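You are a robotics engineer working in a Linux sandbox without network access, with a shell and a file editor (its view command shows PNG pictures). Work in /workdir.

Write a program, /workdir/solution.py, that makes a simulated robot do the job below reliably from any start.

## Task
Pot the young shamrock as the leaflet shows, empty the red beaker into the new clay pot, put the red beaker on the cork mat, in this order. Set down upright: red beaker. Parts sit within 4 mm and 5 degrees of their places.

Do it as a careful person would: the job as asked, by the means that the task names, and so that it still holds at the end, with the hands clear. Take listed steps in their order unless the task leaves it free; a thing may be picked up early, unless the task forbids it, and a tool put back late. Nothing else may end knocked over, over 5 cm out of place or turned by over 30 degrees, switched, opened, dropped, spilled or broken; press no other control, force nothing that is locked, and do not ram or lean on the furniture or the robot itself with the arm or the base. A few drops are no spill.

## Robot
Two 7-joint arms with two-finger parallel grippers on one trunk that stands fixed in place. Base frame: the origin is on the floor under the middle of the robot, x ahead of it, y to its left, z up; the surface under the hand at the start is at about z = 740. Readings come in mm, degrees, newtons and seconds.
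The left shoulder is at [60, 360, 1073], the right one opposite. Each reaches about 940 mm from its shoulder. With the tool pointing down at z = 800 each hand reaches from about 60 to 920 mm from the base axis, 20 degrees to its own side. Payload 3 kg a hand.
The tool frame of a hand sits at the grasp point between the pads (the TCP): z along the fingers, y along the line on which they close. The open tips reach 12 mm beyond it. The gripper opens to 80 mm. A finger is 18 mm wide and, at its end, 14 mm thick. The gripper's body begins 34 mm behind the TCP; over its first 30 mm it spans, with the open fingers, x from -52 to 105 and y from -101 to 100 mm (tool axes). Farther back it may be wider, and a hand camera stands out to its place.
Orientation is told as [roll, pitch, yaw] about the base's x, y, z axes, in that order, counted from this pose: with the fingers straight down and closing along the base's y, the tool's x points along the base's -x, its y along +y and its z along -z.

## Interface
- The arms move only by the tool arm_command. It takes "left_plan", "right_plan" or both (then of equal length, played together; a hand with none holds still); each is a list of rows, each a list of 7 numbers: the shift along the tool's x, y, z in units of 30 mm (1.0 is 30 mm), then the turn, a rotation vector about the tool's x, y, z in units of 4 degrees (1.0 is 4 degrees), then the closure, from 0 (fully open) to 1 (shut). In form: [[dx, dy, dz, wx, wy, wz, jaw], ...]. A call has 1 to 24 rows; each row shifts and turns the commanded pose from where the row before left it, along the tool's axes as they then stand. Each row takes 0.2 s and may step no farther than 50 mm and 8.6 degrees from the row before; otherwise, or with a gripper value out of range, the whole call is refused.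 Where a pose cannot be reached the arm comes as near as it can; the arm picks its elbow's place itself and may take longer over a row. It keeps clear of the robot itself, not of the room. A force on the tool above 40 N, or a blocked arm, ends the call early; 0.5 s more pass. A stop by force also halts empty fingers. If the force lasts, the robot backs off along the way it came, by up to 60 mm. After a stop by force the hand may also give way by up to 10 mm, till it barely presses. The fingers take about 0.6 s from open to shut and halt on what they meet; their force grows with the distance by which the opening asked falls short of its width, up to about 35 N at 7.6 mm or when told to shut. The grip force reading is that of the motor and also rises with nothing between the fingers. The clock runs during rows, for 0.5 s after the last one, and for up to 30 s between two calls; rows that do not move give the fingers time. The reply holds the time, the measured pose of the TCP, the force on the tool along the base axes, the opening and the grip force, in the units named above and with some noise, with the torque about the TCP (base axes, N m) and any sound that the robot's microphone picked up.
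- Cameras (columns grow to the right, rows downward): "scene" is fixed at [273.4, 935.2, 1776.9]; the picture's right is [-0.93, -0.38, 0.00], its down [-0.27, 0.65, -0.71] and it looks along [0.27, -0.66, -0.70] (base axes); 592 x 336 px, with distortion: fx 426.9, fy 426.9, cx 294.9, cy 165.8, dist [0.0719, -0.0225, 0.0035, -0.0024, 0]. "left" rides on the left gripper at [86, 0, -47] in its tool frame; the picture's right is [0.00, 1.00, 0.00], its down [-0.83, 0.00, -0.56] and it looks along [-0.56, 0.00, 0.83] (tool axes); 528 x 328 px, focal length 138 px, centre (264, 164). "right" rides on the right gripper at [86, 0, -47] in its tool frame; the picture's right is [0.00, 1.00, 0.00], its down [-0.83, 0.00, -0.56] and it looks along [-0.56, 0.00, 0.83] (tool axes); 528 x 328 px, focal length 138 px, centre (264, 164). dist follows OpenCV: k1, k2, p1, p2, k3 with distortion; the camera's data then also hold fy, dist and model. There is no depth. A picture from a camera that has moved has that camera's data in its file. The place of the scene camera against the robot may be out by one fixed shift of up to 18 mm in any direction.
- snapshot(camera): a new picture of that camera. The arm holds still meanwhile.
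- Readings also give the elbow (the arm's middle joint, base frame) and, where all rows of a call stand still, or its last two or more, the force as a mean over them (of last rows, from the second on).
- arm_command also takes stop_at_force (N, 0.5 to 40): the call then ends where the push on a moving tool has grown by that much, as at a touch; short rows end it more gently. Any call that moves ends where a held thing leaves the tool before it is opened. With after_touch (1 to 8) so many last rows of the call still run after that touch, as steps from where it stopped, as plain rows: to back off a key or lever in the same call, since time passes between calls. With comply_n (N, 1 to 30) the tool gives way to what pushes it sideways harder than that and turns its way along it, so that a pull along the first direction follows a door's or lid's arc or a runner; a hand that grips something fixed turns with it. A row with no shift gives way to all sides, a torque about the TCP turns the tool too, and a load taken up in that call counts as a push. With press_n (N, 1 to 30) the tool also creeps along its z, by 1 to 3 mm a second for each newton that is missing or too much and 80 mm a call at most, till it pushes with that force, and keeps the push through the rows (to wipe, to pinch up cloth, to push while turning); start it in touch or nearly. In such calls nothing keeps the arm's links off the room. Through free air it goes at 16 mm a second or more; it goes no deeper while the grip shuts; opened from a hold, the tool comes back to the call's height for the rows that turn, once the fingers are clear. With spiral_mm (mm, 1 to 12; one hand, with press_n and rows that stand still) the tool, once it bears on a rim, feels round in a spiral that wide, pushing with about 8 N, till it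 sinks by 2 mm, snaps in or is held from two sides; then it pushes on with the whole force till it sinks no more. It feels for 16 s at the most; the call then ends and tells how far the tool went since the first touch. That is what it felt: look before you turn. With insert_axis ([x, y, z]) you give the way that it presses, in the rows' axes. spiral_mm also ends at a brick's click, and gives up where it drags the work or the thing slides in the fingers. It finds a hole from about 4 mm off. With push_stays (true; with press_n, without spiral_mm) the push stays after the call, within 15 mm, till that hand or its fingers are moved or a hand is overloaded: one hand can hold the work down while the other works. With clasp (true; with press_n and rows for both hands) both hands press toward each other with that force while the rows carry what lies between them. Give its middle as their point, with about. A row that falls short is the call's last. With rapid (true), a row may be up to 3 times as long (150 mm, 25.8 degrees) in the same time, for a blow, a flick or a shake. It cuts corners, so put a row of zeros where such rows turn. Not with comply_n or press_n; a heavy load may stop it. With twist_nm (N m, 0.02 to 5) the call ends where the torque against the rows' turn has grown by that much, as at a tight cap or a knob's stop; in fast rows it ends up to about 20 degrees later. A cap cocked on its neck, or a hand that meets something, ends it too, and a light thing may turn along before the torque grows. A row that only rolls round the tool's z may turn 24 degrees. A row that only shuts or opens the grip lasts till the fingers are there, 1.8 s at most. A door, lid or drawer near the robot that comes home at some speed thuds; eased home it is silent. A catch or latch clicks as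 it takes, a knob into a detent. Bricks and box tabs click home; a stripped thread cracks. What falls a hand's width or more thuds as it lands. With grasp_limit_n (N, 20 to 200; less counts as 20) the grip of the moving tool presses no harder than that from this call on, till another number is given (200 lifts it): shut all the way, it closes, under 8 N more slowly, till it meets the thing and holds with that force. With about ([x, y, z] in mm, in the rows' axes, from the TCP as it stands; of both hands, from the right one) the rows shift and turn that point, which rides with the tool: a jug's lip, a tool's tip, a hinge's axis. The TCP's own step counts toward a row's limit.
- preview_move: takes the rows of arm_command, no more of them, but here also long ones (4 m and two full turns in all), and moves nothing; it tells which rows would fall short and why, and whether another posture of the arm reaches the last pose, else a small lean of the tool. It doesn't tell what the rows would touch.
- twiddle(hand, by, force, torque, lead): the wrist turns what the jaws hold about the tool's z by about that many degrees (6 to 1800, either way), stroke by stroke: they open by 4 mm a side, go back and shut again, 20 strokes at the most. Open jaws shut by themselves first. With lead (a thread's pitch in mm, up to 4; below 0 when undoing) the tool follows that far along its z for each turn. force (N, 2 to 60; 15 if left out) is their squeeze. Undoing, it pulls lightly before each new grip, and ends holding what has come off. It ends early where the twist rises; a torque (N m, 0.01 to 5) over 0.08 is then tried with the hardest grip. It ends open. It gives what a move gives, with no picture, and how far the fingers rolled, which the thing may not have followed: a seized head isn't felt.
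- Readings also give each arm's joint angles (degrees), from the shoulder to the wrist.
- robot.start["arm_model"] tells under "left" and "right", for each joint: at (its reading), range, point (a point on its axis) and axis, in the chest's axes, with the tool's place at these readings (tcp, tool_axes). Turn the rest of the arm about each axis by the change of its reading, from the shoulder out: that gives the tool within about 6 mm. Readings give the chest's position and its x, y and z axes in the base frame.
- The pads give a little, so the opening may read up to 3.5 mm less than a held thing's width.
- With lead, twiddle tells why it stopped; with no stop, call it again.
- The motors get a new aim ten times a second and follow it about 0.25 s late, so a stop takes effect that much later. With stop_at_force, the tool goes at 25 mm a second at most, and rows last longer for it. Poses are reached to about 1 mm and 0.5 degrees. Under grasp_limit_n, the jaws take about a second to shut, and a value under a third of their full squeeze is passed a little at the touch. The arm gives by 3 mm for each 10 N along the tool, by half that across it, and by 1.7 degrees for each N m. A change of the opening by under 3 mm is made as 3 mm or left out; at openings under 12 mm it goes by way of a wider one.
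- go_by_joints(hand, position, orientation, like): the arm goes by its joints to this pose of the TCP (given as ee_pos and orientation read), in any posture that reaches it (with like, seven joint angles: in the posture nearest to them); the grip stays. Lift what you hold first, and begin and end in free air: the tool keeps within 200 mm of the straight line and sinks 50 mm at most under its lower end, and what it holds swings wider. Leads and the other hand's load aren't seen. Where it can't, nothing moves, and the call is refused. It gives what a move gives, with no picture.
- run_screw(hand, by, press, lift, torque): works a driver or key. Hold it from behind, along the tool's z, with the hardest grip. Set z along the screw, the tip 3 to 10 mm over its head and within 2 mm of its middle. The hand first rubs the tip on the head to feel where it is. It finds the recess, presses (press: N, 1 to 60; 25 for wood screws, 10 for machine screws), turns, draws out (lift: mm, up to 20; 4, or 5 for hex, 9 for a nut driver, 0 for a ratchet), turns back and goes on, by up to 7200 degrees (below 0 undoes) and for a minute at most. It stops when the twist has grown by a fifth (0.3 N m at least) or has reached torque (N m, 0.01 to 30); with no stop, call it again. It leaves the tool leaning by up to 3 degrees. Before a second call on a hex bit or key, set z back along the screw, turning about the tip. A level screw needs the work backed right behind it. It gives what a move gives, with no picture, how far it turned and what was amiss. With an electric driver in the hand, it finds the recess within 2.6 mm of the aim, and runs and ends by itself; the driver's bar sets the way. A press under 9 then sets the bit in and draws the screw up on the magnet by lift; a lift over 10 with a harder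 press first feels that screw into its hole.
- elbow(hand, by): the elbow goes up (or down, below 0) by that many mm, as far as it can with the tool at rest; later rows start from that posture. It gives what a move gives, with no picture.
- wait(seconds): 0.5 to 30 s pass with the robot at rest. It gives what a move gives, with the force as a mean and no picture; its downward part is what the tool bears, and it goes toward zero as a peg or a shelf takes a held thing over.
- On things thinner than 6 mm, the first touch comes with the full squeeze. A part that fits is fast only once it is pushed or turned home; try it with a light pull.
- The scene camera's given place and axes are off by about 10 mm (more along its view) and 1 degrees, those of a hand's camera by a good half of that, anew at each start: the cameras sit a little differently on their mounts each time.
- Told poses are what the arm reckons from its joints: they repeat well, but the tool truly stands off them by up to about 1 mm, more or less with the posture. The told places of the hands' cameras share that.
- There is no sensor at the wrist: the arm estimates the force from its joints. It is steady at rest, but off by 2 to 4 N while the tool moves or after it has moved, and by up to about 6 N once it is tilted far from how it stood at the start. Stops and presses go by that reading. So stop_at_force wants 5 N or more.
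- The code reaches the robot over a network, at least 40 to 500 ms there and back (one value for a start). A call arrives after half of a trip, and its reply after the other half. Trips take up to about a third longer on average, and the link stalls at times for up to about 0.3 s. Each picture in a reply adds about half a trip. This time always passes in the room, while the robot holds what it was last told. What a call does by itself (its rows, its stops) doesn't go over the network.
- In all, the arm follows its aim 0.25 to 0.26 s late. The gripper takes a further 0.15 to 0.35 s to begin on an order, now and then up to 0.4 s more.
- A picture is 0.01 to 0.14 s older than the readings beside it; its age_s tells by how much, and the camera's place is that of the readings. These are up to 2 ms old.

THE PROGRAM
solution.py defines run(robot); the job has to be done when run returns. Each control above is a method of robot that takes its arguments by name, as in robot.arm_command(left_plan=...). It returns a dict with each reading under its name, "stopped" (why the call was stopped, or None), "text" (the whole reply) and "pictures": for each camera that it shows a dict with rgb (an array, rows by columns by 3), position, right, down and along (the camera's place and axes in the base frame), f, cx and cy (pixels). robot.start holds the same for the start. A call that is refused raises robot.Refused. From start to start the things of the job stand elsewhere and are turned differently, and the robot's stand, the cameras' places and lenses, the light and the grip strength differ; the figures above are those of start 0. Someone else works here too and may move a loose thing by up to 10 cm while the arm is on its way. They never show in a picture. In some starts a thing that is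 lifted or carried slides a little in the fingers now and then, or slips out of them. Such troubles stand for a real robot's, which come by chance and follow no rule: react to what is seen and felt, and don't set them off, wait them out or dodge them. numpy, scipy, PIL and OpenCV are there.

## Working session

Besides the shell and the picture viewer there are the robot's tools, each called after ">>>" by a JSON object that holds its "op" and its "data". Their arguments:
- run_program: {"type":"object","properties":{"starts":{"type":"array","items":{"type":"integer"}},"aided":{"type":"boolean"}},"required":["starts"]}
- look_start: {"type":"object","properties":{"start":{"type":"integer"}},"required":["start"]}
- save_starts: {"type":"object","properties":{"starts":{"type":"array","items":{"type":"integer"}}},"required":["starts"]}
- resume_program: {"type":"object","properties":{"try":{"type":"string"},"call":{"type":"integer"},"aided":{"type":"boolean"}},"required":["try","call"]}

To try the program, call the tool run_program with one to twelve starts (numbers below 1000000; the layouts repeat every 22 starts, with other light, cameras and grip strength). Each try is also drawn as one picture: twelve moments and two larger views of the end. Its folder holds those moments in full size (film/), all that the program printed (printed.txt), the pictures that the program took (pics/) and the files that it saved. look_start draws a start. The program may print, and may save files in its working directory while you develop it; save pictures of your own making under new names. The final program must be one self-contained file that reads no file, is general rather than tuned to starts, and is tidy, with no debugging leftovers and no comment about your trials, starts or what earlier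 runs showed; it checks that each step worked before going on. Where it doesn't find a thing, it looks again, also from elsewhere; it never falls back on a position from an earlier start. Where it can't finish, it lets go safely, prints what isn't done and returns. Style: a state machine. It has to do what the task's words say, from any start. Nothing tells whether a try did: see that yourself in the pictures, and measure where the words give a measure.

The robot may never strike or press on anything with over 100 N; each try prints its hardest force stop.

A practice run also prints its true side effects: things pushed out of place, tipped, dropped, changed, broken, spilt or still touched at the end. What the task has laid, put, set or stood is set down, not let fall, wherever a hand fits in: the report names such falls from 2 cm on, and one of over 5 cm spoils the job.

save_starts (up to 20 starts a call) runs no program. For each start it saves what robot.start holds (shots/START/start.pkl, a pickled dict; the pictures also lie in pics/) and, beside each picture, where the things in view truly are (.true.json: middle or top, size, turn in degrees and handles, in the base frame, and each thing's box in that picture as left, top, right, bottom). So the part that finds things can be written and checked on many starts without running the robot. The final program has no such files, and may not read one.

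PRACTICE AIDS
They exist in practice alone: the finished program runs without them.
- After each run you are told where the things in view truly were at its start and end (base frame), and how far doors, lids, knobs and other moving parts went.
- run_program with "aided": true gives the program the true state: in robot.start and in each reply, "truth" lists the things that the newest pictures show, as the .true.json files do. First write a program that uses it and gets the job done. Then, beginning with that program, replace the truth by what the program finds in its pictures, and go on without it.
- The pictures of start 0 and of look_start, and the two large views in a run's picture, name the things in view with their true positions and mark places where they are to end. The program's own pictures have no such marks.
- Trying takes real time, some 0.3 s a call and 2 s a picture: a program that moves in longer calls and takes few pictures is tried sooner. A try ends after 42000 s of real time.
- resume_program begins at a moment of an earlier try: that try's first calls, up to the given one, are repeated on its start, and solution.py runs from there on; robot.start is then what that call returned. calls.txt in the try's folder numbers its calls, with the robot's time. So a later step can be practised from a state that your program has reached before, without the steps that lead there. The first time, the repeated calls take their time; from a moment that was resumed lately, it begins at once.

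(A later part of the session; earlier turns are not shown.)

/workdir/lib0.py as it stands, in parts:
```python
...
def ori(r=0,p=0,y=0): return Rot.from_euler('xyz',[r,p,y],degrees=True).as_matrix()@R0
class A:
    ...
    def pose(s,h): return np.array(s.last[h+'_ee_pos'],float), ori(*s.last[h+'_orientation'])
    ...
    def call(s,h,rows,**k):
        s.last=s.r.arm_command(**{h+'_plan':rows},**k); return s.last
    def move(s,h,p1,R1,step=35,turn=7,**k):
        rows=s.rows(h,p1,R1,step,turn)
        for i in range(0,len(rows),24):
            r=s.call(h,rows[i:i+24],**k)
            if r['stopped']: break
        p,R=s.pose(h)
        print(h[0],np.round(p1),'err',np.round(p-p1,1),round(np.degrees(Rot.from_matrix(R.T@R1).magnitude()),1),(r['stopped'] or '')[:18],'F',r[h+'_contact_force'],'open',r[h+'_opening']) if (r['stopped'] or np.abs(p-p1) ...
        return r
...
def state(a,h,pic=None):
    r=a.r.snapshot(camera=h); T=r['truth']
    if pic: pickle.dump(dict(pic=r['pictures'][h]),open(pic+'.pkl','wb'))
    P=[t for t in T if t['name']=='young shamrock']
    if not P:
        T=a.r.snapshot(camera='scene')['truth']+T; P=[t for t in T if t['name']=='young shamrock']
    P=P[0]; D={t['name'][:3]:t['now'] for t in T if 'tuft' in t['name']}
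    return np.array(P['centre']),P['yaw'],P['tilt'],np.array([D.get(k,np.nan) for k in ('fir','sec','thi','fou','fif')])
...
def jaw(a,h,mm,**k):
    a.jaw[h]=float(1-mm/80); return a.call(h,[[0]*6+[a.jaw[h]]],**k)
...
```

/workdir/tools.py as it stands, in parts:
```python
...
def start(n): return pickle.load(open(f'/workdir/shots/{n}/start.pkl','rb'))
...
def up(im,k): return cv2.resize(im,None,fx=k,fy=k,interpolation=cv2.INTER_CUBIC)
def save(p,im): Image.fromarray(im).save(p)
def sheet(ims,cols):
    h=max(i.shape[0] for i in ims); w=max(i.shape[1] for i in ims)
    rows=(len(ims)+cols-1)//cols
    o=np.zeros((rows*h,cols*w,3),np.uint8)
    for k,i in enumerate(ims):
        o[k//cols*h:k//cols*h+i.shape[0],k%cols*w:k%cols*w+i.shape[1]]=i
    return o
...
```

```bash
cd /workdir; ls; cat lib0.py; cat tools.py
```

```text
kin.py
lib0.py
measure.py
pics
runs
shots
solution.py
start0
tmp
tools.py
import numpy as np, pickle
from scipy.spatial.transform import Rotation as Rot
R0=np.diag([-1.,1,-1])
def ori(r=0,p=0,y=0): return Rot.from_euler('xyz',[r,p,y],degrees=True).as_matrix()@R0
class A:
    def __init__(s,robot):
        s.r=robot; s.last=robot.start; s.jaw={'left':0.,'right':0.}
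        for h in s.jaw:
            o=s.last[h+'_opening']; s.jaw[h]=0. if o>79 else 1.
        s.verbose=False
    def pose(s,h): return np.array(s.last[h+'_ee_pos'],float), ori(*s.last[h+'_orientation'])
    def rows(s,h,p1,R1,step=35,turn=7,n=None):
        p0,Ra=s.pose(h); p1=np.array(p1,float)
        w=Rot.from_matrix(Ra.T@R1).as_rotvec()
        n=n or int(max(1,np.ceil(np.linalg.norm(p1-p0)/step),np.ceil(np.degrees(np.linalg.norm(w))/turn)))
        out=[]; R=Ra
        for i in range(n):
            out.append(list(R.T@(p1-p0)/n/30)+list(np.degrees(w)/n/4)+[s.jaw[h]])
            R=R@Rot.from_rotvec(w/n).as_matrix()
        return [[float(x) for x in r] for r in out]
    def call(s,h,rows,**k):
        s.last=s.r.arm_command(**{h+'_plan':rows},**k); return s.last
    def move(s,h,p1,R1,step=35,turn=7,**k):
        rows=s.rows(h,p1,R1,step,turn)
        for i in range(0,len(rows),24):
            r=s.call(h,rows[i:i+24],**k)
            if r['stopped']: break
        p,R=s.pose(h)
        print(h[0],np.round(p1),'err',np.round(p-p1,1),round(np.degrees(Rot.from_matrix(R.T@R1).magnitude()),1),(r['stopped'] or '')[:18],'F',r[h+'_contact_force'],'open',r[h+'_opening']) if (r['stopped'] or np.abs(p-p1).max()>3 or s.verbose) else 0
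        return r
    def grip(s,h,mm,**k):
        s.jaw[h]=float(1-mm/80)
        r=s.call(h,[[0]*6+[s.jaw[h]]],**k)
        print(h,'grip',mm,r[h+'_opening'],r[h+'_grasp_force'],r[h+'_contact_force'],r['stopped']); return r
    def snap(s,c,name=None):
        r=s.r.snapshot(camera=c); p=r['pictures'][c]
        if name: pickle.dump(dict(pic=p,reading={k:v for k,v in r.items() if k!='pictures'}),open(name+'.pkl','wb'))
        return p
    def look(s,h,target,dist,R,name=None):
        cam=np.array(target,float)-R@np.array([-.5633,0,.8262])*dist
        s.move(h,cam-R@np.array([86,0,-47.]),R); return s.snap(h,name)
    def T(s,name,cam=None,pic=None):
        if cam:
            r=s.r.snapshot(camera=cam)
            if pic: pickle.dump(dict(pic=r['pictures'][cam],reading={k:v for k,v in r.items() if k!='pictures'}),open(pic+'.pkl','wb'))
        else: r=s.r.start
        for t in r['truth']:
            if t['name']==name and 'centre' in t: return t
def rim(c,r,z,az,tilt,flip):
    a,t=np.radians([az,tilt]); e=np.array([np.cos(a),np.sin(a),0]); Z=np.array([0,0,1.])
    zt=-np.cos(t)*Z-np.sin(t)*e; yt=flip*(np.cos(t)*e-np.sin(t)*Z)
    return np.array([c[0],c[1],z])+r*e, np.c_[np.cross(yt,zt),yt,zt]
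def recess(t):
    y=np.radians(t['yaw']); return np.array(t['centre'][:2])+16*np.array([-np.sin(y),np.cos(y)])
def show(t): print('   TRUE',t and (t['name'],t['centre'],t.get('yaw'),t.get('tilt'),t.get('foot_top_z')))
Z=np.array([0,0,1.])
def slant(az,al,up):
    a,t=np.radians([az,al]); e=np.array([np.cos(a),np.sin(a),0])
    zt=np.sin(t)*e-np.cos(t)*Z; xt=(np.cos(t)*e+np.sin(t)*Z)*(1 if up else -1)
    return np.c_[xt,np.cross(zt,xt),zt]
def tufts(a,h,pic=None,tag=''):
    r=a.r.snapshot(camera=h)
    if pic: pickle.dump(dict(pic=r['pictures'][h]),open(pic+'.pkl','wb'))
    T=sorted([t for t in r['truth'] if 'tuft' in t['name']],key=lambda t:t['name'][:3]); P=[t for t in r['truth'] if t['name']=='young shamrock']
    print('  ',tag,P and (P[0]['centre'],P[0]['tilt']),[t['now'] for t in T]); return P and P[0]
def goj(a,h,p,R,like=None):
    e=Rot.from_matrix(R@R0).as_euler('xyz',degrees=True)
    k=dict(like=like) if like else {}
    a.last=a.r.go_by_joints(hand=h,position=[float(x) for x in p],orientation=[float(x) for x in e],**k)
class Chain:
    def __init__(s,m,chest,axes):
        C=np.array(axes,float).T; o=np.array(chest,float)
        s.at=np.radians(m['at']); s.lo,s.hi=np.radians(m['range']).T
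        s.pt=np.array(m['point'])@C.T+o; s.ax=np.array(m['axis'])@C.T; s.ax/=np.linalg.norm(s.ax,axis=1)[:,None]
        s.tcp=C@m['tcp']+o; s.R=C@np.array(m['tool_axes']).T
        s.K=np.array([np.cross(np.eye(3),a) for a in s.ax]); s.K2=s.K@s.K
    def fk(s,q):
        n=len(q); R=np.tile(np.eye(3),(n,1,1)); t=np.zeros((n,3)); P=np.empty((n,7,3)); A=np.empty((n,7,3))
        for j in range(7):
            P[:,j]=R@s.pt[j]+t; A[:,j]=R@s.ax[j]; d=(q[:,j]-s.at[j])[:,None,None]
            R=R@(np.eye(3)+np.sin(d)*s.K[j]+(1-np.cos(d))*s.K2[j]); t=P[:,j]-R@s.pt[j]
        return R@s.tcp+t,R@s.R,P,A
    def ik(s,q,p,R,it=40,margin=3):
        q=q.copy(); m=np.radians(margin)
        for _ in range(it):
            p0,Ra,P,A=s.fk(q)
            e=np.c_[(p-p0)/300,Rot.from_matrix(R@Ra.transpose(0,2,1)).as_rotvec()]
            e*=np.minimum(1,.3/np.maximum(np.linalg.norm(e,axis=1),1e-9))[:,None]
            J=np.concatenate([np.cross(A,p0[:,None]-P)/300,A],2)
            dq=(J@np.linalg.solve(J.transpose(0,2,1)@J+2e-3*np.eye(6),e[...,None]))[...,0]
            q=np.clip(q+dq,s.lo+m,s.hi-m)
        p0,Ra,_,_=s.fk(q)
        return q,np.linalg.norm(p-p0,axis=1)+200*Rot.from_matrix(R@Ra.transpose(0,2,1)).magnitude()
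def jump(a,h,p,R,seed=0):
    st=a.r.start
    if 'arm_model' not in st: st=MODEL
    if not hasattr(a,'ch'): a.ch={k:Chain(st['arm_model'][k],st['chest position'],st['chest axes']) for k in ('left','right')}
    c=a.ch[h]; rng=np.random.default_rng(seed); q0=np.radians(a.last[h+'_joint angles'])
    Q=np.clip(q0+rng.normal(0,1,(200,7))*[.5,.5,.8,.5,1.5,1,2],c.lo,c.hi)
    Q,e=c.ik(Q,np.array(p,float),R,60); P=c.fk(Q)[2]
    m=np.minimum(Q-c.lo,c.hi-Q); m[:,5]=np.minimum(m[:,5],np.abs(Q[:,5]))
    cost=e*10+(1/np.maximum(m,.02)).sum(1)+np.abs(Q[:,2])*2-P[:,3,2]/100
    k=cost.argmin(); print('jump',np.round(np.degrees(Q[k])),round(e[k],1))
    goj(a,h,p,R,[float(x) for x in np.degrees(Q[k])])
def state(a,h,pic=None):
    r=a.r.snapshot(camera=h); T=r['truth']
    if pic: pickle.dump(dict(pic=r['pictures'][h]),open(pic+'.pkl','wb'))
    P=[t for t in T if t['name']=='young shamrock']
    if not P:
        T=a.r.snapshot(camera='scene')['truth']+T; P=[t for t in T if t['name']=='young shamrock']
    P=P[0]; D={t['name'][:3]:t['now'] for t in T if 'tuft' in t['name']}
    return np.array(P['centre']),P['yaw'],P['tilt'],np.array([D.get(k,np.nan) for k in ('fir','sec','thi','fou','fif')])
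MODEL={'arm_model': {'left': {'at': [1.88, -4.94, -0.34, 118.98, -0.01, 65.99, 1.5], 'range': [[-164.0, 164.0], [-99.0, 99.0], [-164.0, 164.0], [6.0, 174.0], [-164.0, 164.0], [-33.0, 179.0], [-209.0, 119.0]], 'point': [[60.0, 360.0, 0.0], [60.0, 360.0, 0.0], [32.8, 360.9, 314.8], [115.0, 358.7, 321.9], [499.1, 348.3, 240.8], [499.1, 348.3, 240.8], [587.1, 345.9, 133.8]], 'axis': [[0.0, 0.0, -1.0], [0.0327, 0.9995, 0.0], [0.086, -0.0028, -0.9963], [0.0269, 0.9996, -0.0005], [-0.9129, 0.0248, 0.4074], [0.027, 0.9996, -0.0003], [0.0005, 0.0003, 1.0]], 'slides': [False, False, False, False, False, False, False], 'tcp': [587.0, 345.9, 33.8], 'tool_axes': [[-1.0, 0.0008, 0.0005], [0.0008, 1.0, -0.0003], [-0.0005, -0.0003, -1.0]]}, 'right': {'at': [8.05, 3.7, 4.84, 109.48, -0.34, 66.85, 13.01], 'range': [[-164.0, 164.0], [-99.0, 99.0], [-164.0, 164.0], [6.0, 174.0], [-164.0, 164.0], [-33.0, 179.0], [-209.0, 119.0]], 'point': [[60.0, -360.0, 0.0], [60.0, -360.0, 0.0], [80.2, -357.1, 315.3], [160.5, -338.8, 310.0], [536.2, -252.4, 234.8], [536.2, -252.4, 234.8], [621.9, -232.6, 127.8]], 'axis': [[0.0, 0.0, 1.0], [-0.14, 0.9902, 0.0], [0.0639, 0.009, 0.9979], [-0.2229, 0.9748, 0.0055], [0.8957, 0.207, -0.3934], [-0.2252, 0.9743, -0.0001], [-0.0003, -0.0001, -1.0]], 'slides': [False, False, False, False, False, False, False], 'tcp': [621.8, -232.7, 27.8], 'tool_axes': [[-1.0, 0.0, 0.0003], [0.0, 1.0, -0.0001], [-0.0003, -0.0001, -1.0]]}}, 'chest position': [-0.1, 0.1, 1073.0], 'chest axes': [[1.0, -0.0002, 0.0], [0.0002, 1.0, 0.0], [0.0, 0.0, 1.0]]}
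def jaw(a,h,mm,**k):
    a.jaw[h]=float(1-mm/80); return a.call(h,[[0]*6+[a.jaw[h]]],**k)
def light(a,h):
    for mm in (56.3,55.3,54.4,53.5,52.6,51.7,50.7):
        jaw(a,h,mm+4); r=jaw(a,h,mm); F=np.mean([a.r.wait(seconds=.5)[h+'_grasp_force'] for _ in range(4)])
        print('  jaw',mm,round(F,2),r['stopped'])
        if r['stopped']: return False
        if F>.65 and mm<54: return True
    return False
def unit(az): return np.array([np.cos(np.radians(az)),np.sin(np.radians(az)),0])
def camR(az,el,roll=0):
    # tool rotation whose camera looks toward azimuth az, el degrees below level
    al=np.cos(np.radians(el))*unit(az)-np.sin(np.radians(el))*Z; rt=np.cross(unit(az),Z); dn=np.cross(al,rt)
    C=np.c_[rt,dn,al]@Rot.from_rotvec([0,0,np.radians(roll)]).as_matrix()
    return C@np.array([[0,1,0],[-.8262,0,-.5633],[-.5633,0,.8262]])
def reach(a,h,p,R):
    st=a.r.start
    if 'arm_model' not in st: st=MODEL
    if not hasattr(a,'ch'): a.ch={k:Chain(st['arm_model'][k],st['chest position'],st['chest axes']) for k in ('left','right')}
    c=a.ch[h]; rng=np.random.default_rng(0); q0=np.radians(a.last[h+'_joint angles'])
    Q=np.clip(q0+rng.normal(0,1,(60,7))*[.5,.5,.8,.5,1.5,1,2],c.lo,c.hi)
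    Q,e=c.ik(Q,np.array(p,float),R,50,margin=8); P=c.fk(Q)[2]
    return ((e<.5)&(P[:,3,2]>1000)&(P[:,4,2]>900)).any()
import pickle, json, numpy as np, cv2
from PIL import Image
def start(n): return pickle.load(open(f'/workdir/shots/{n}/start.pkl','rb'))
def truth(n):
    out={}
    for c in ('scene','right','left'):
        for t in json.load(open(f'/workdir/shots/{n}/pics/000_{c}.true.json'))['things']:
            if t['name']=='cork mat' and 'top' in t: out['cork top']=t
            else: out.setdefault(t['name'],t)
    return out
def up(im,k): return cv2.resize(im,None,fx=k,fy=k,interpolation=cv2.INTER_CUBIC)
def save(p,im): Image.fromarray(im).save(p)
def sheet(ims,cols):
    h=max(i.shape[0] for i in ims); w=max(i.shape[1] for i in ims)
    rows=(len(ims)+cols-1)//cols
    o=np.zeros((rows*h,cols*w,3),np.uint8)
    for k,i in enumerate(ims):
        o[k//cols*h:k//cols*h+i.shape[0],k%cols*w:k%cols*w+i.shape[1]]=i
    return o
def ray(p,u,v):
    x=(u-p['cx'])/p['f']; y=(v-p['cy'])/p.get('fy',p['f'])
    if 'dist' in p and p['dist'] is not None:
        q=cv2.undistortPoints(np.array([[[x,y]]],float),np.eye(3),np.array(p['dist'],float))[0,0]; x,y=q
    return np.array(p['right'])*x+np.array(p['down'])*y+np.array(p['along'])
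def hit(p,u,v,z):
    d=ray(p,u,v); o=np.array(p['position']); return o+d*(z-o[2])/d[2]
def tri(obs):
    A=np.zeros((3,3)); b=np.zeros(3)
    for p,u,v in obs:
        d=ray(p,u,v); d/=np.linalg.norm(d); M=np.eye(3)-np.outer(d,d); A+=M; b+=M@np.array(p['position'])
    return np.linalg.solve(A,b)
def pic(path):
    p=json.load(open(path[:-4]+'.json')); p['rgb']=np.array(Image.open(path).convert('RGB')); return p
def pk(run,n): return pickle.load(open(f'/workdir/runs/{run}/{n}.pkl','rb'))['pic']
```

```bash
cd /workdir; cat measure.py; cat kin.py; ls runs; ls runs/019_start4 | head -70
```

```text
from tools import *
from scipy.optimize import least_squares
from scipy.spatial.transform import Rotation as Rot
from scipy.ndimage import map_coordinates, gaussian_filter
def proj(p,X,d=np.zeros(6)):
    R=np.array([p['right'],p['down'],p['along']]).T; o=np.array(p['position'])+R@d[:3]; R=R@Rot.from_rotvec(np.radians(d[3:])).as_matrix()
    c=(X-o)@R; return c[:,:2]/c[:,2:]*p['f']+[p['cx'],p['cy']]
def circ(c,r,z,a0=0,a1=360,n=60):
    a=np.radians(np.linspace(a0,a1,n)); return np.c_[c[0]+r*np.cos(a),c[1]+r*np.sin(a),np.full(n,z)]
def draw(p,curves,d=np.zeros(6),k=4,box=None):
    im=up(np.clip((p['rgb']/255.)**0.7*255,0,255).astype(np.uint8),k).copy()
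    for X in curves:
        for u in proj(p,X,d): cv2.circle(im,(int(round((u[0]+.5)*k-.5)),int(round((u[1]+.5)*k-.5))),1,(255,255,0),-1)
    if box: im=im[box[1]*k:box[3]*k,box[0]*k:box[2]*k]
    return np.ascontiguousarray(im[::-1,::-1])
def seg(a,b,n=20,m=.08): 
    t=np.linspace(m,1-m,n)[:,None]; return np.array(a)*(1-t)+np.array(b)*t
def find(p,X,d,reach):
    im=gaussian_filter(p['rgb'].astype(float),(.5,.5,0)); u=proj(p,X,d); t=np.gradient(u,axis=0); n=np.c_[-t[:,1],t[:,0]]; n/=np.linalg.norm(n,axis=1)[:,None]
    s=np.arange(-reach,reach+.01,.1); P=u[:,None]+s[None,:,None]*n[:,None]
    g=0
    for c in range(3):
        f=lambda Q:map_coordinates(im[...,c],[Q[...,1],Q[...,0]],order=3)
        g=g+(f(P+.5*n[:,None])-f(P-.5*n[:,None]))**2
    k=g.argmax(1); ok=(k>0)&(k<len(s)-1)&(g.max(1)>6)&(u>4).all(1)&(u[:,0]<523)&(u[:,1]<290)
    return u+s[k][:,None]*n,n,ok
def fit(model,x0,sig,reaches=(8,5,3,2,1.5,1.5)):
    x=np.array(x0,float)
    for re in reaches:
        E=[find(p,X,x[:6],re) for p,X in model(x)]
        def res(y): return np.concatenate([(((proj(p,X,y[:6])-e[0])*e[1]).sum(1))[e[2]] for (p,X),e in zip(model(y),E)]+[(y-x0)/sig*.3])
        r=least_squares(res,x,loss='cauchy',f_scale=re/5); x=r.x
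    print('rms',np.median(np.abs(r.fun))); return x
import numpy as np
from scipy.spatial.transform import Rotation as Rot
R0=np.diag([-1.,1,-1])
def ori(r=0,p=0,y=0): return Rot.from_euler('xyz',[r,p,y],degrees=True).as_matrix()@R0
class Chain:
    def __init__(s,m,chest,axes):
        C=np.array(axes,float).T; o=np.array(chest,float)
        s.at=np.radians(m['at']); s.lo,s.hi=np.radians(m['range']).T
        s.pt=np.array(m['point'])@C.T+o; s.ax=np.array(m['axis'])@C.T; s.ax/=np.linalg.norm(s.ax,axis=1)[:,None]
        s.tcp=C@m['tcp']+o; s.R=C@np.array(m['tool_axes']).T
        s.K=np.array([np.cross(np.eye(3),a) for a in s.ax]); s.K2=s.K@s.K
    def fk(s,q):
        n=len(q); R=np.tile(np.eye(3),(n,1,1)); t=np.zeros((n,3)); P=np.empty((n,7,3)); A=np.empty((n,7,3))
        for j in range(7):
            P[:,j]=R@s.pt[j]+t; A[:,j]=R@s.ax[j]; d=(q[:,j]-s.at[j])[:,None,None]
            R=R@(np.eye(3)+np.sin(d)*s.K[j]+(1-np.cos(d))*s.K2[j]); t=P[:,j]-R@s.pt[j]
        return R@s.tcp+t,R@s.R,P,A
    def ik(s,q,p,R,it=40,margin=3):
        q=q.copy(); m=np.radians(margin)
        for _ in range(it):
            p0,Ra,P,A=s.fk(q)
            e=np.c_[(p-p0)/300,Rot.from_matrix(R@Ra.transpose(0,2,1)).as_rotvec()]
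            e*=np.minimum(1,.3/np.maximum(np.linalg.norm(e,axis=1),1e-9))[:,None]
            J=np.concatenate([np.cross(A,p0[:,None]-P)/300,A],2)
            dq=(J@np.linalg.solve(J.transpose(0,2,1)@J+2e-3*np.eye(6),e[...,None]))[...,0]
            q=np.clip(q+dq,s.lo+m,s.hi-m)
        p0,Ra,_,_=s.fk(q)
        return q,np.linalg.norm(p-p0,axis=1)+200*Rot.from_matrix(R@Ra.transpose(0,2,1)).magnitude()
003_start0
004_start0
005_start0
006_start4
007_start4
008_start4
009_start4
010_start4
011_start4
012_start4
013_start4
014_start4
015_start4
016_start4
017_start4
018_start4
019_start4
calls.txt
film
film.png
pics
printed.txt
solution.py
v00.pkl
v01.pkl
v02.pkl
v03.pkl
v04.pkl
v05.pkl
v06.pkl
v07.pkl
v08.pkl
v09.pkl
v10.pkl
v11.pkl
v12.pkl
v13.pkl
v14.pkl
v15.pkl
v16.pkl
v17.pkl
v18.pkl
v19.pkl
v20.pkl
v21.pkl
v22.pkl
v23.pkl
v24.pkl
v25.pkl
v26.pkl
v27.pkl
v28.pkl
v29.pkl
v30.pkl
v31.pkl
v32.pkl
v33.pkl
v34.pkl
v35.pkl
v36.pkl
v37.pkl
v38.pkl
v39.pkl
v40.pkl
v41.pkl
v42.pkl
v43.pkl
```

```bash
cd /workdir; python3 -c "
from tools import *
ims=[]
for k in range(0,44,3):
    d=pickle.load(open(f'runs/019_start4/v{k:02d}.pkl','rb')); p=d['pic']
    T=[t for t in d['reading']['truth'] if 'shamrock' in t['name'] or 'tuft' in t['name']]
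    if k==0:
        for t in T: print(t)
    im=p['rgb'][64:264,164:364]
    ims.append(up(np.clip((im/255.)**.7*255,0,255).astype(np.uint8),2)[::-1,::-1])
save('tmp/a.png',sheet(ims,5))
"; cat runs/019_start4/solution.py | tail -25
```

```text
{'name': 'young shamrock', 'centre': [745.0, -314.0, 763.0], 'size': [55.0, 55.0, 46.0], 'yaw': 125.0, 'tilt': 0, 'foot_top_z': [740.0, 786.0]}
{'name': 'second young leaf tuft', 'centre': [723.0, -330.0, 834.0], 'moves': 'turns', 'axis': [0.57, -0.82, 0.0], 'pivot': [739.0, -318.0, 788.0], 'now': 0.0, 'shut_open': [-45.0, 60.0]}
{'name': 'first young leaf tuft', 'centre': [722.0, -296.0, 830.0], 'moves': 'turns', 'axis': [-0.61, -0.8, 0.0], 'pivot': [739.0, -309.0, 788.0], 'now': 0.0, 'shut_open': [-45.0, 60.0]}
{'name': 'third young leaf tuft', 'centre': [754.0, -338.0, 838.0], 'moves': 'turns', 'axis': [0.96, 0.29, 0.0], 'pivot': [747.0, -322.0, 788.0], 'now': 0.0, 'shut_open': [-45.0, 60.0]}
{'name': 'fifth young leaf tuft', 'centre': [754.0, -288.0, 834.0], 'moves': 'turns', 'axis': [-0.94, 0.33, 0.0], 'pivot': [748.0, -306.0, 788.0], 'now': 0.0, 'shut_open': [-45.0, 60.0]}
{'name': 'fourth young leaf tuft', 'centre': [772.0, -314.0, 836.0], 'moves': 'turns', 'axis': [0.02, 1.0, 0.0], 'pivot': [753.0, -314.0, 788.0], 'now': 0.0, 'shut_open': [-45.0, 60.0]}
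    return C@np.array([[0,1,0],[-.8262,0,-.5633],[-.5633,0,.8262]])
def reach(a,h,p,R):
    st=a.r.start
    if 'arm_model' not in st: st=MODEL
    if not hasattr(a,'ch'): a.ch={k:Chain(st['arm_model'][k],st['chest position'],st['chest axes']) for k in ('left','right')}
    c=a.ch[h]; rng=np.random.default_rng(0); q0=np.radians(a.last[h+'_joint angles'])
    Q=np.clip(q0+rng.normal(0,1,(60,7))*[.5,.5,.8,.5,1.5,1,2],c.lo,c.hi)
    Q,e=c.ik(Q,np.array(p,float),R,50,margin=8); P=c.fk(Q)[2]
    return ((e<.5)&(P[:,3,2]>1000)&(P[:,4,2]>900)).any()
def run(robot):
    a=A(robot); h='right'; n=0
    c=np.array([t for t in robot.start['truth'] if t['name']=='young shamrock'][0]['centre'])*[1,1,0]+[0,0,830]
    for el,dist in ((90,150),(65,150),(42,165),(22,190)):
      for az in range(-180,180,30):
        for roll in (180,150,0):
            R=camR(az,el,roll); al=R@[-.5633,0,.8262]; p=c-al*dist-R@[86,0,-47]
            low=min((p+R@v)[2] for v in ([0,100,-34],[0,-100,-34],[114,0,-70],[-52,0,-44],[0,50,12],[0,-50,12]))
            if low<(890 if el>30 and False else 800) or not reach(a,h,p,R): continue
            if np.hypot(*(p[:2]-[787,-162]))<150 and low<890: continue
            try:
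                p0,R1=a.pose(h); a.move(h,[p0[0],p0[1],max(p0[2],1000)],R1)
                jump(a,h,[p[0],p[1],max(p[2],1000)],R)
            except robot.Refused: continue
            a.move(h,p,R); a.snap(h,'v%02d'%n); n+=1; break
    print(n,state(a,h))
```

View /workdir/tmp/a.png

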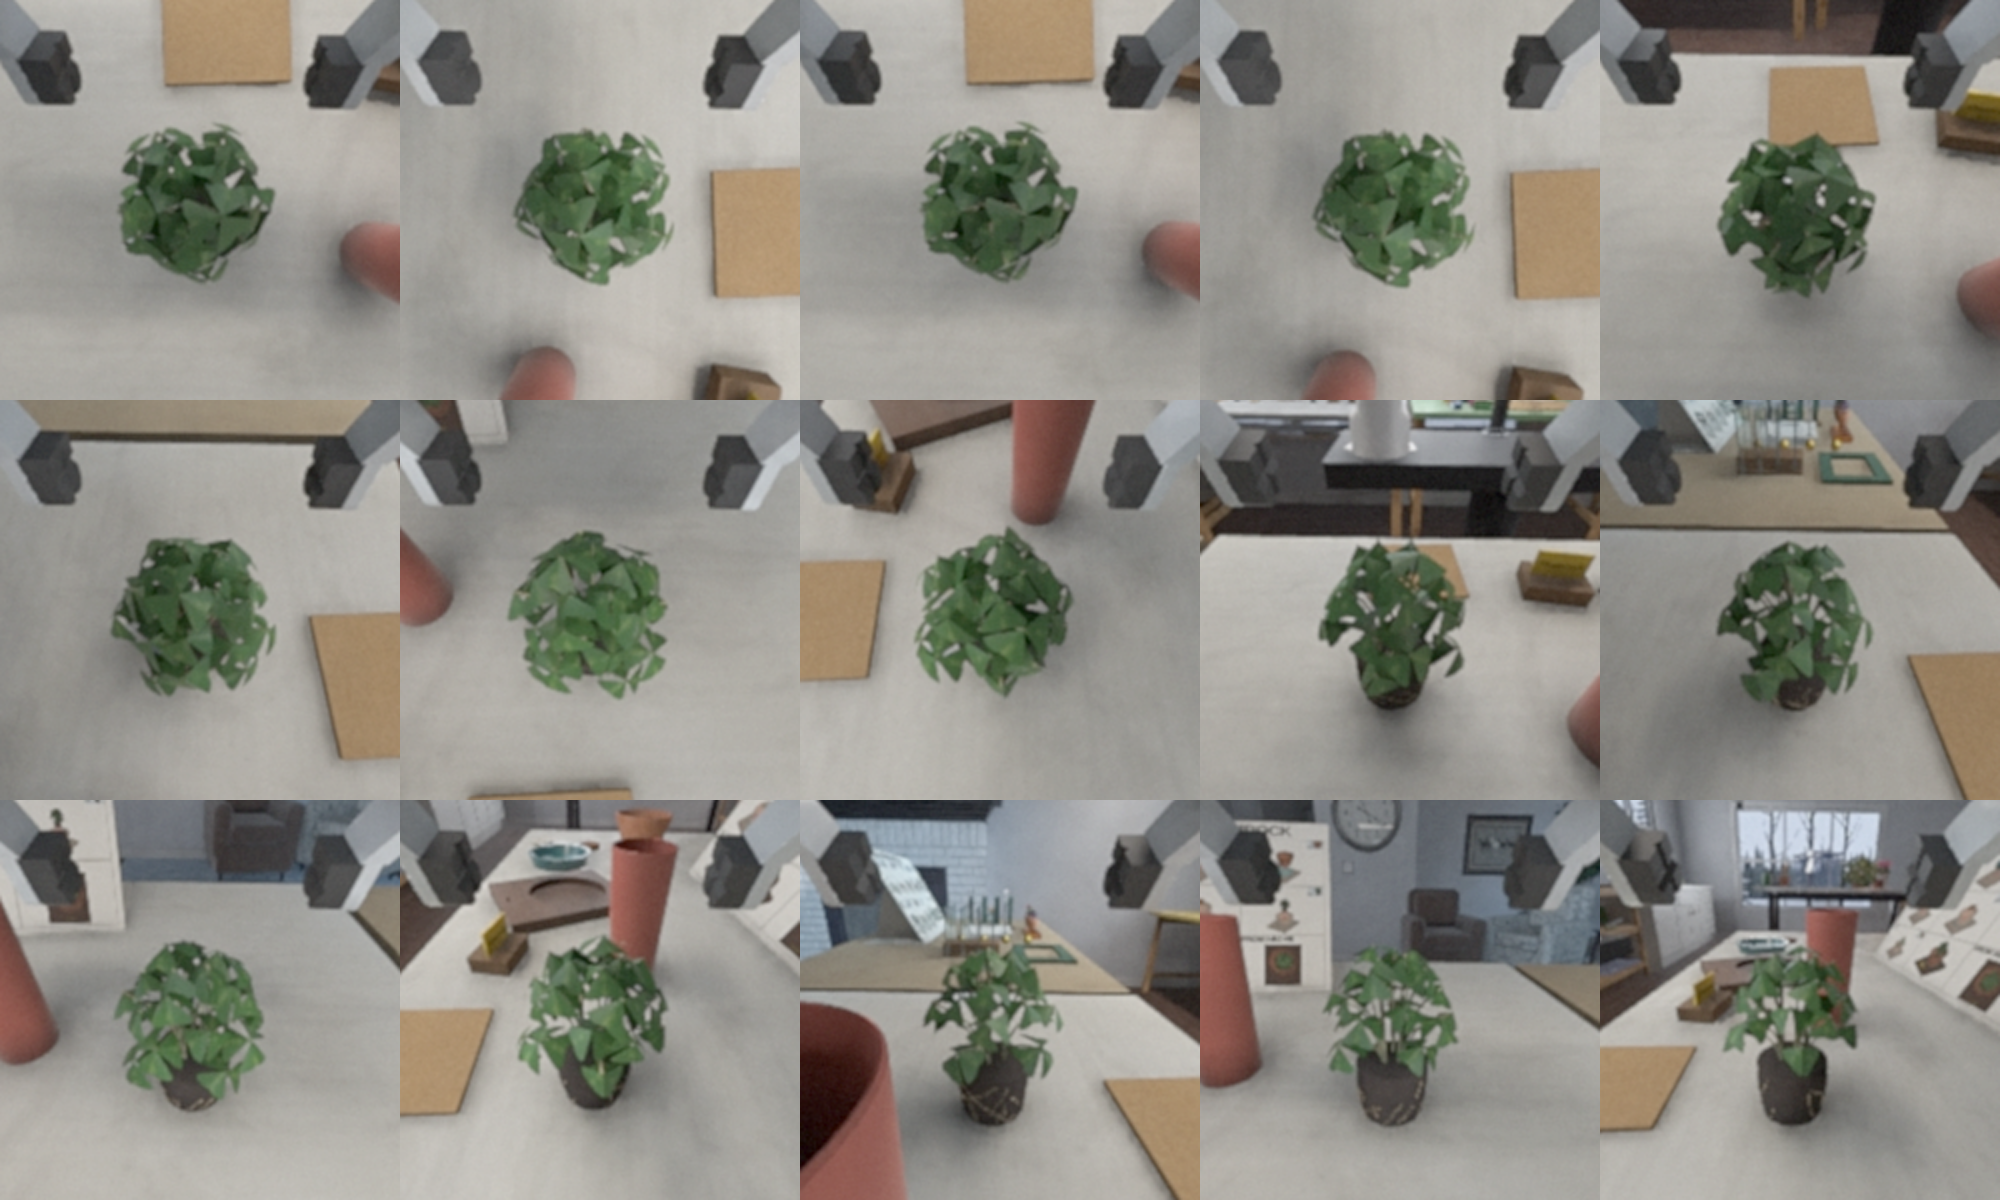

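```bash
cd /workdir; cat >> lib0.py <<'EOF'
def vert(az_y,arm=5):
    # vertical tool whose closing line has this azimuth
    y=(az_y-90-arm+90)%180-90+arm
    return ori(0,0,y)
def fm(v): return ' '.join('%.0f'%x for x in v)
EOF
cat lib0.py > solution.py; cat >> solution.py <<'EOF'
def run(robot):
    a=A(robot); h='right'
    c=np.array([t for t in robot.start['truth'] if t['name']=='young shamrock'][0]['centre'])
    a.move(h,[c[0],c[1],960],ori())
    for phi in range(0,180,15):
        c,yaw,tilt,tf=state(a,h)
        if tilt>8: print('tipped'); return
        R=vert(yaw+phi); P=lambda z:[c[0],c[1],z]
        a.move(h,P(910),R); a.move(h,P(856),R,step=15)
        rows=a.rows(h,P(815),R,step=2); r=a.call(h,rows,stop_at_force=5)
        z=a.pose(h)[0][2]
        def rep(tag):
            c1,y1,t1,tf=state(a,h); d=R.T@(c1-c)
            print('  ',tag,'d',fm([d[0],d[1],-d[2]]),'yaw',fm([(y1-yaw+180)%360-180]),'tilt',t1,'tf',fm(tf),'| o',a.last[h+'_opening'],a.last[h+'_grasp_force'],'F',a.last[h+'_contact_force'])
            return t1
        print('phi',phi,'z',z); rep('down')
        for o in (70,62,54):
            jaw(a,h,o); a.move(h,P(z+6),R,step=2)
            t=rep('o%d'%o)
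            a.move(h,P(z+1),R,step=2)
            if t>10: break
        jaw(a,h,80); a.move(h,P(930),R,step=15)
EOF
```

```text
(no output)
```

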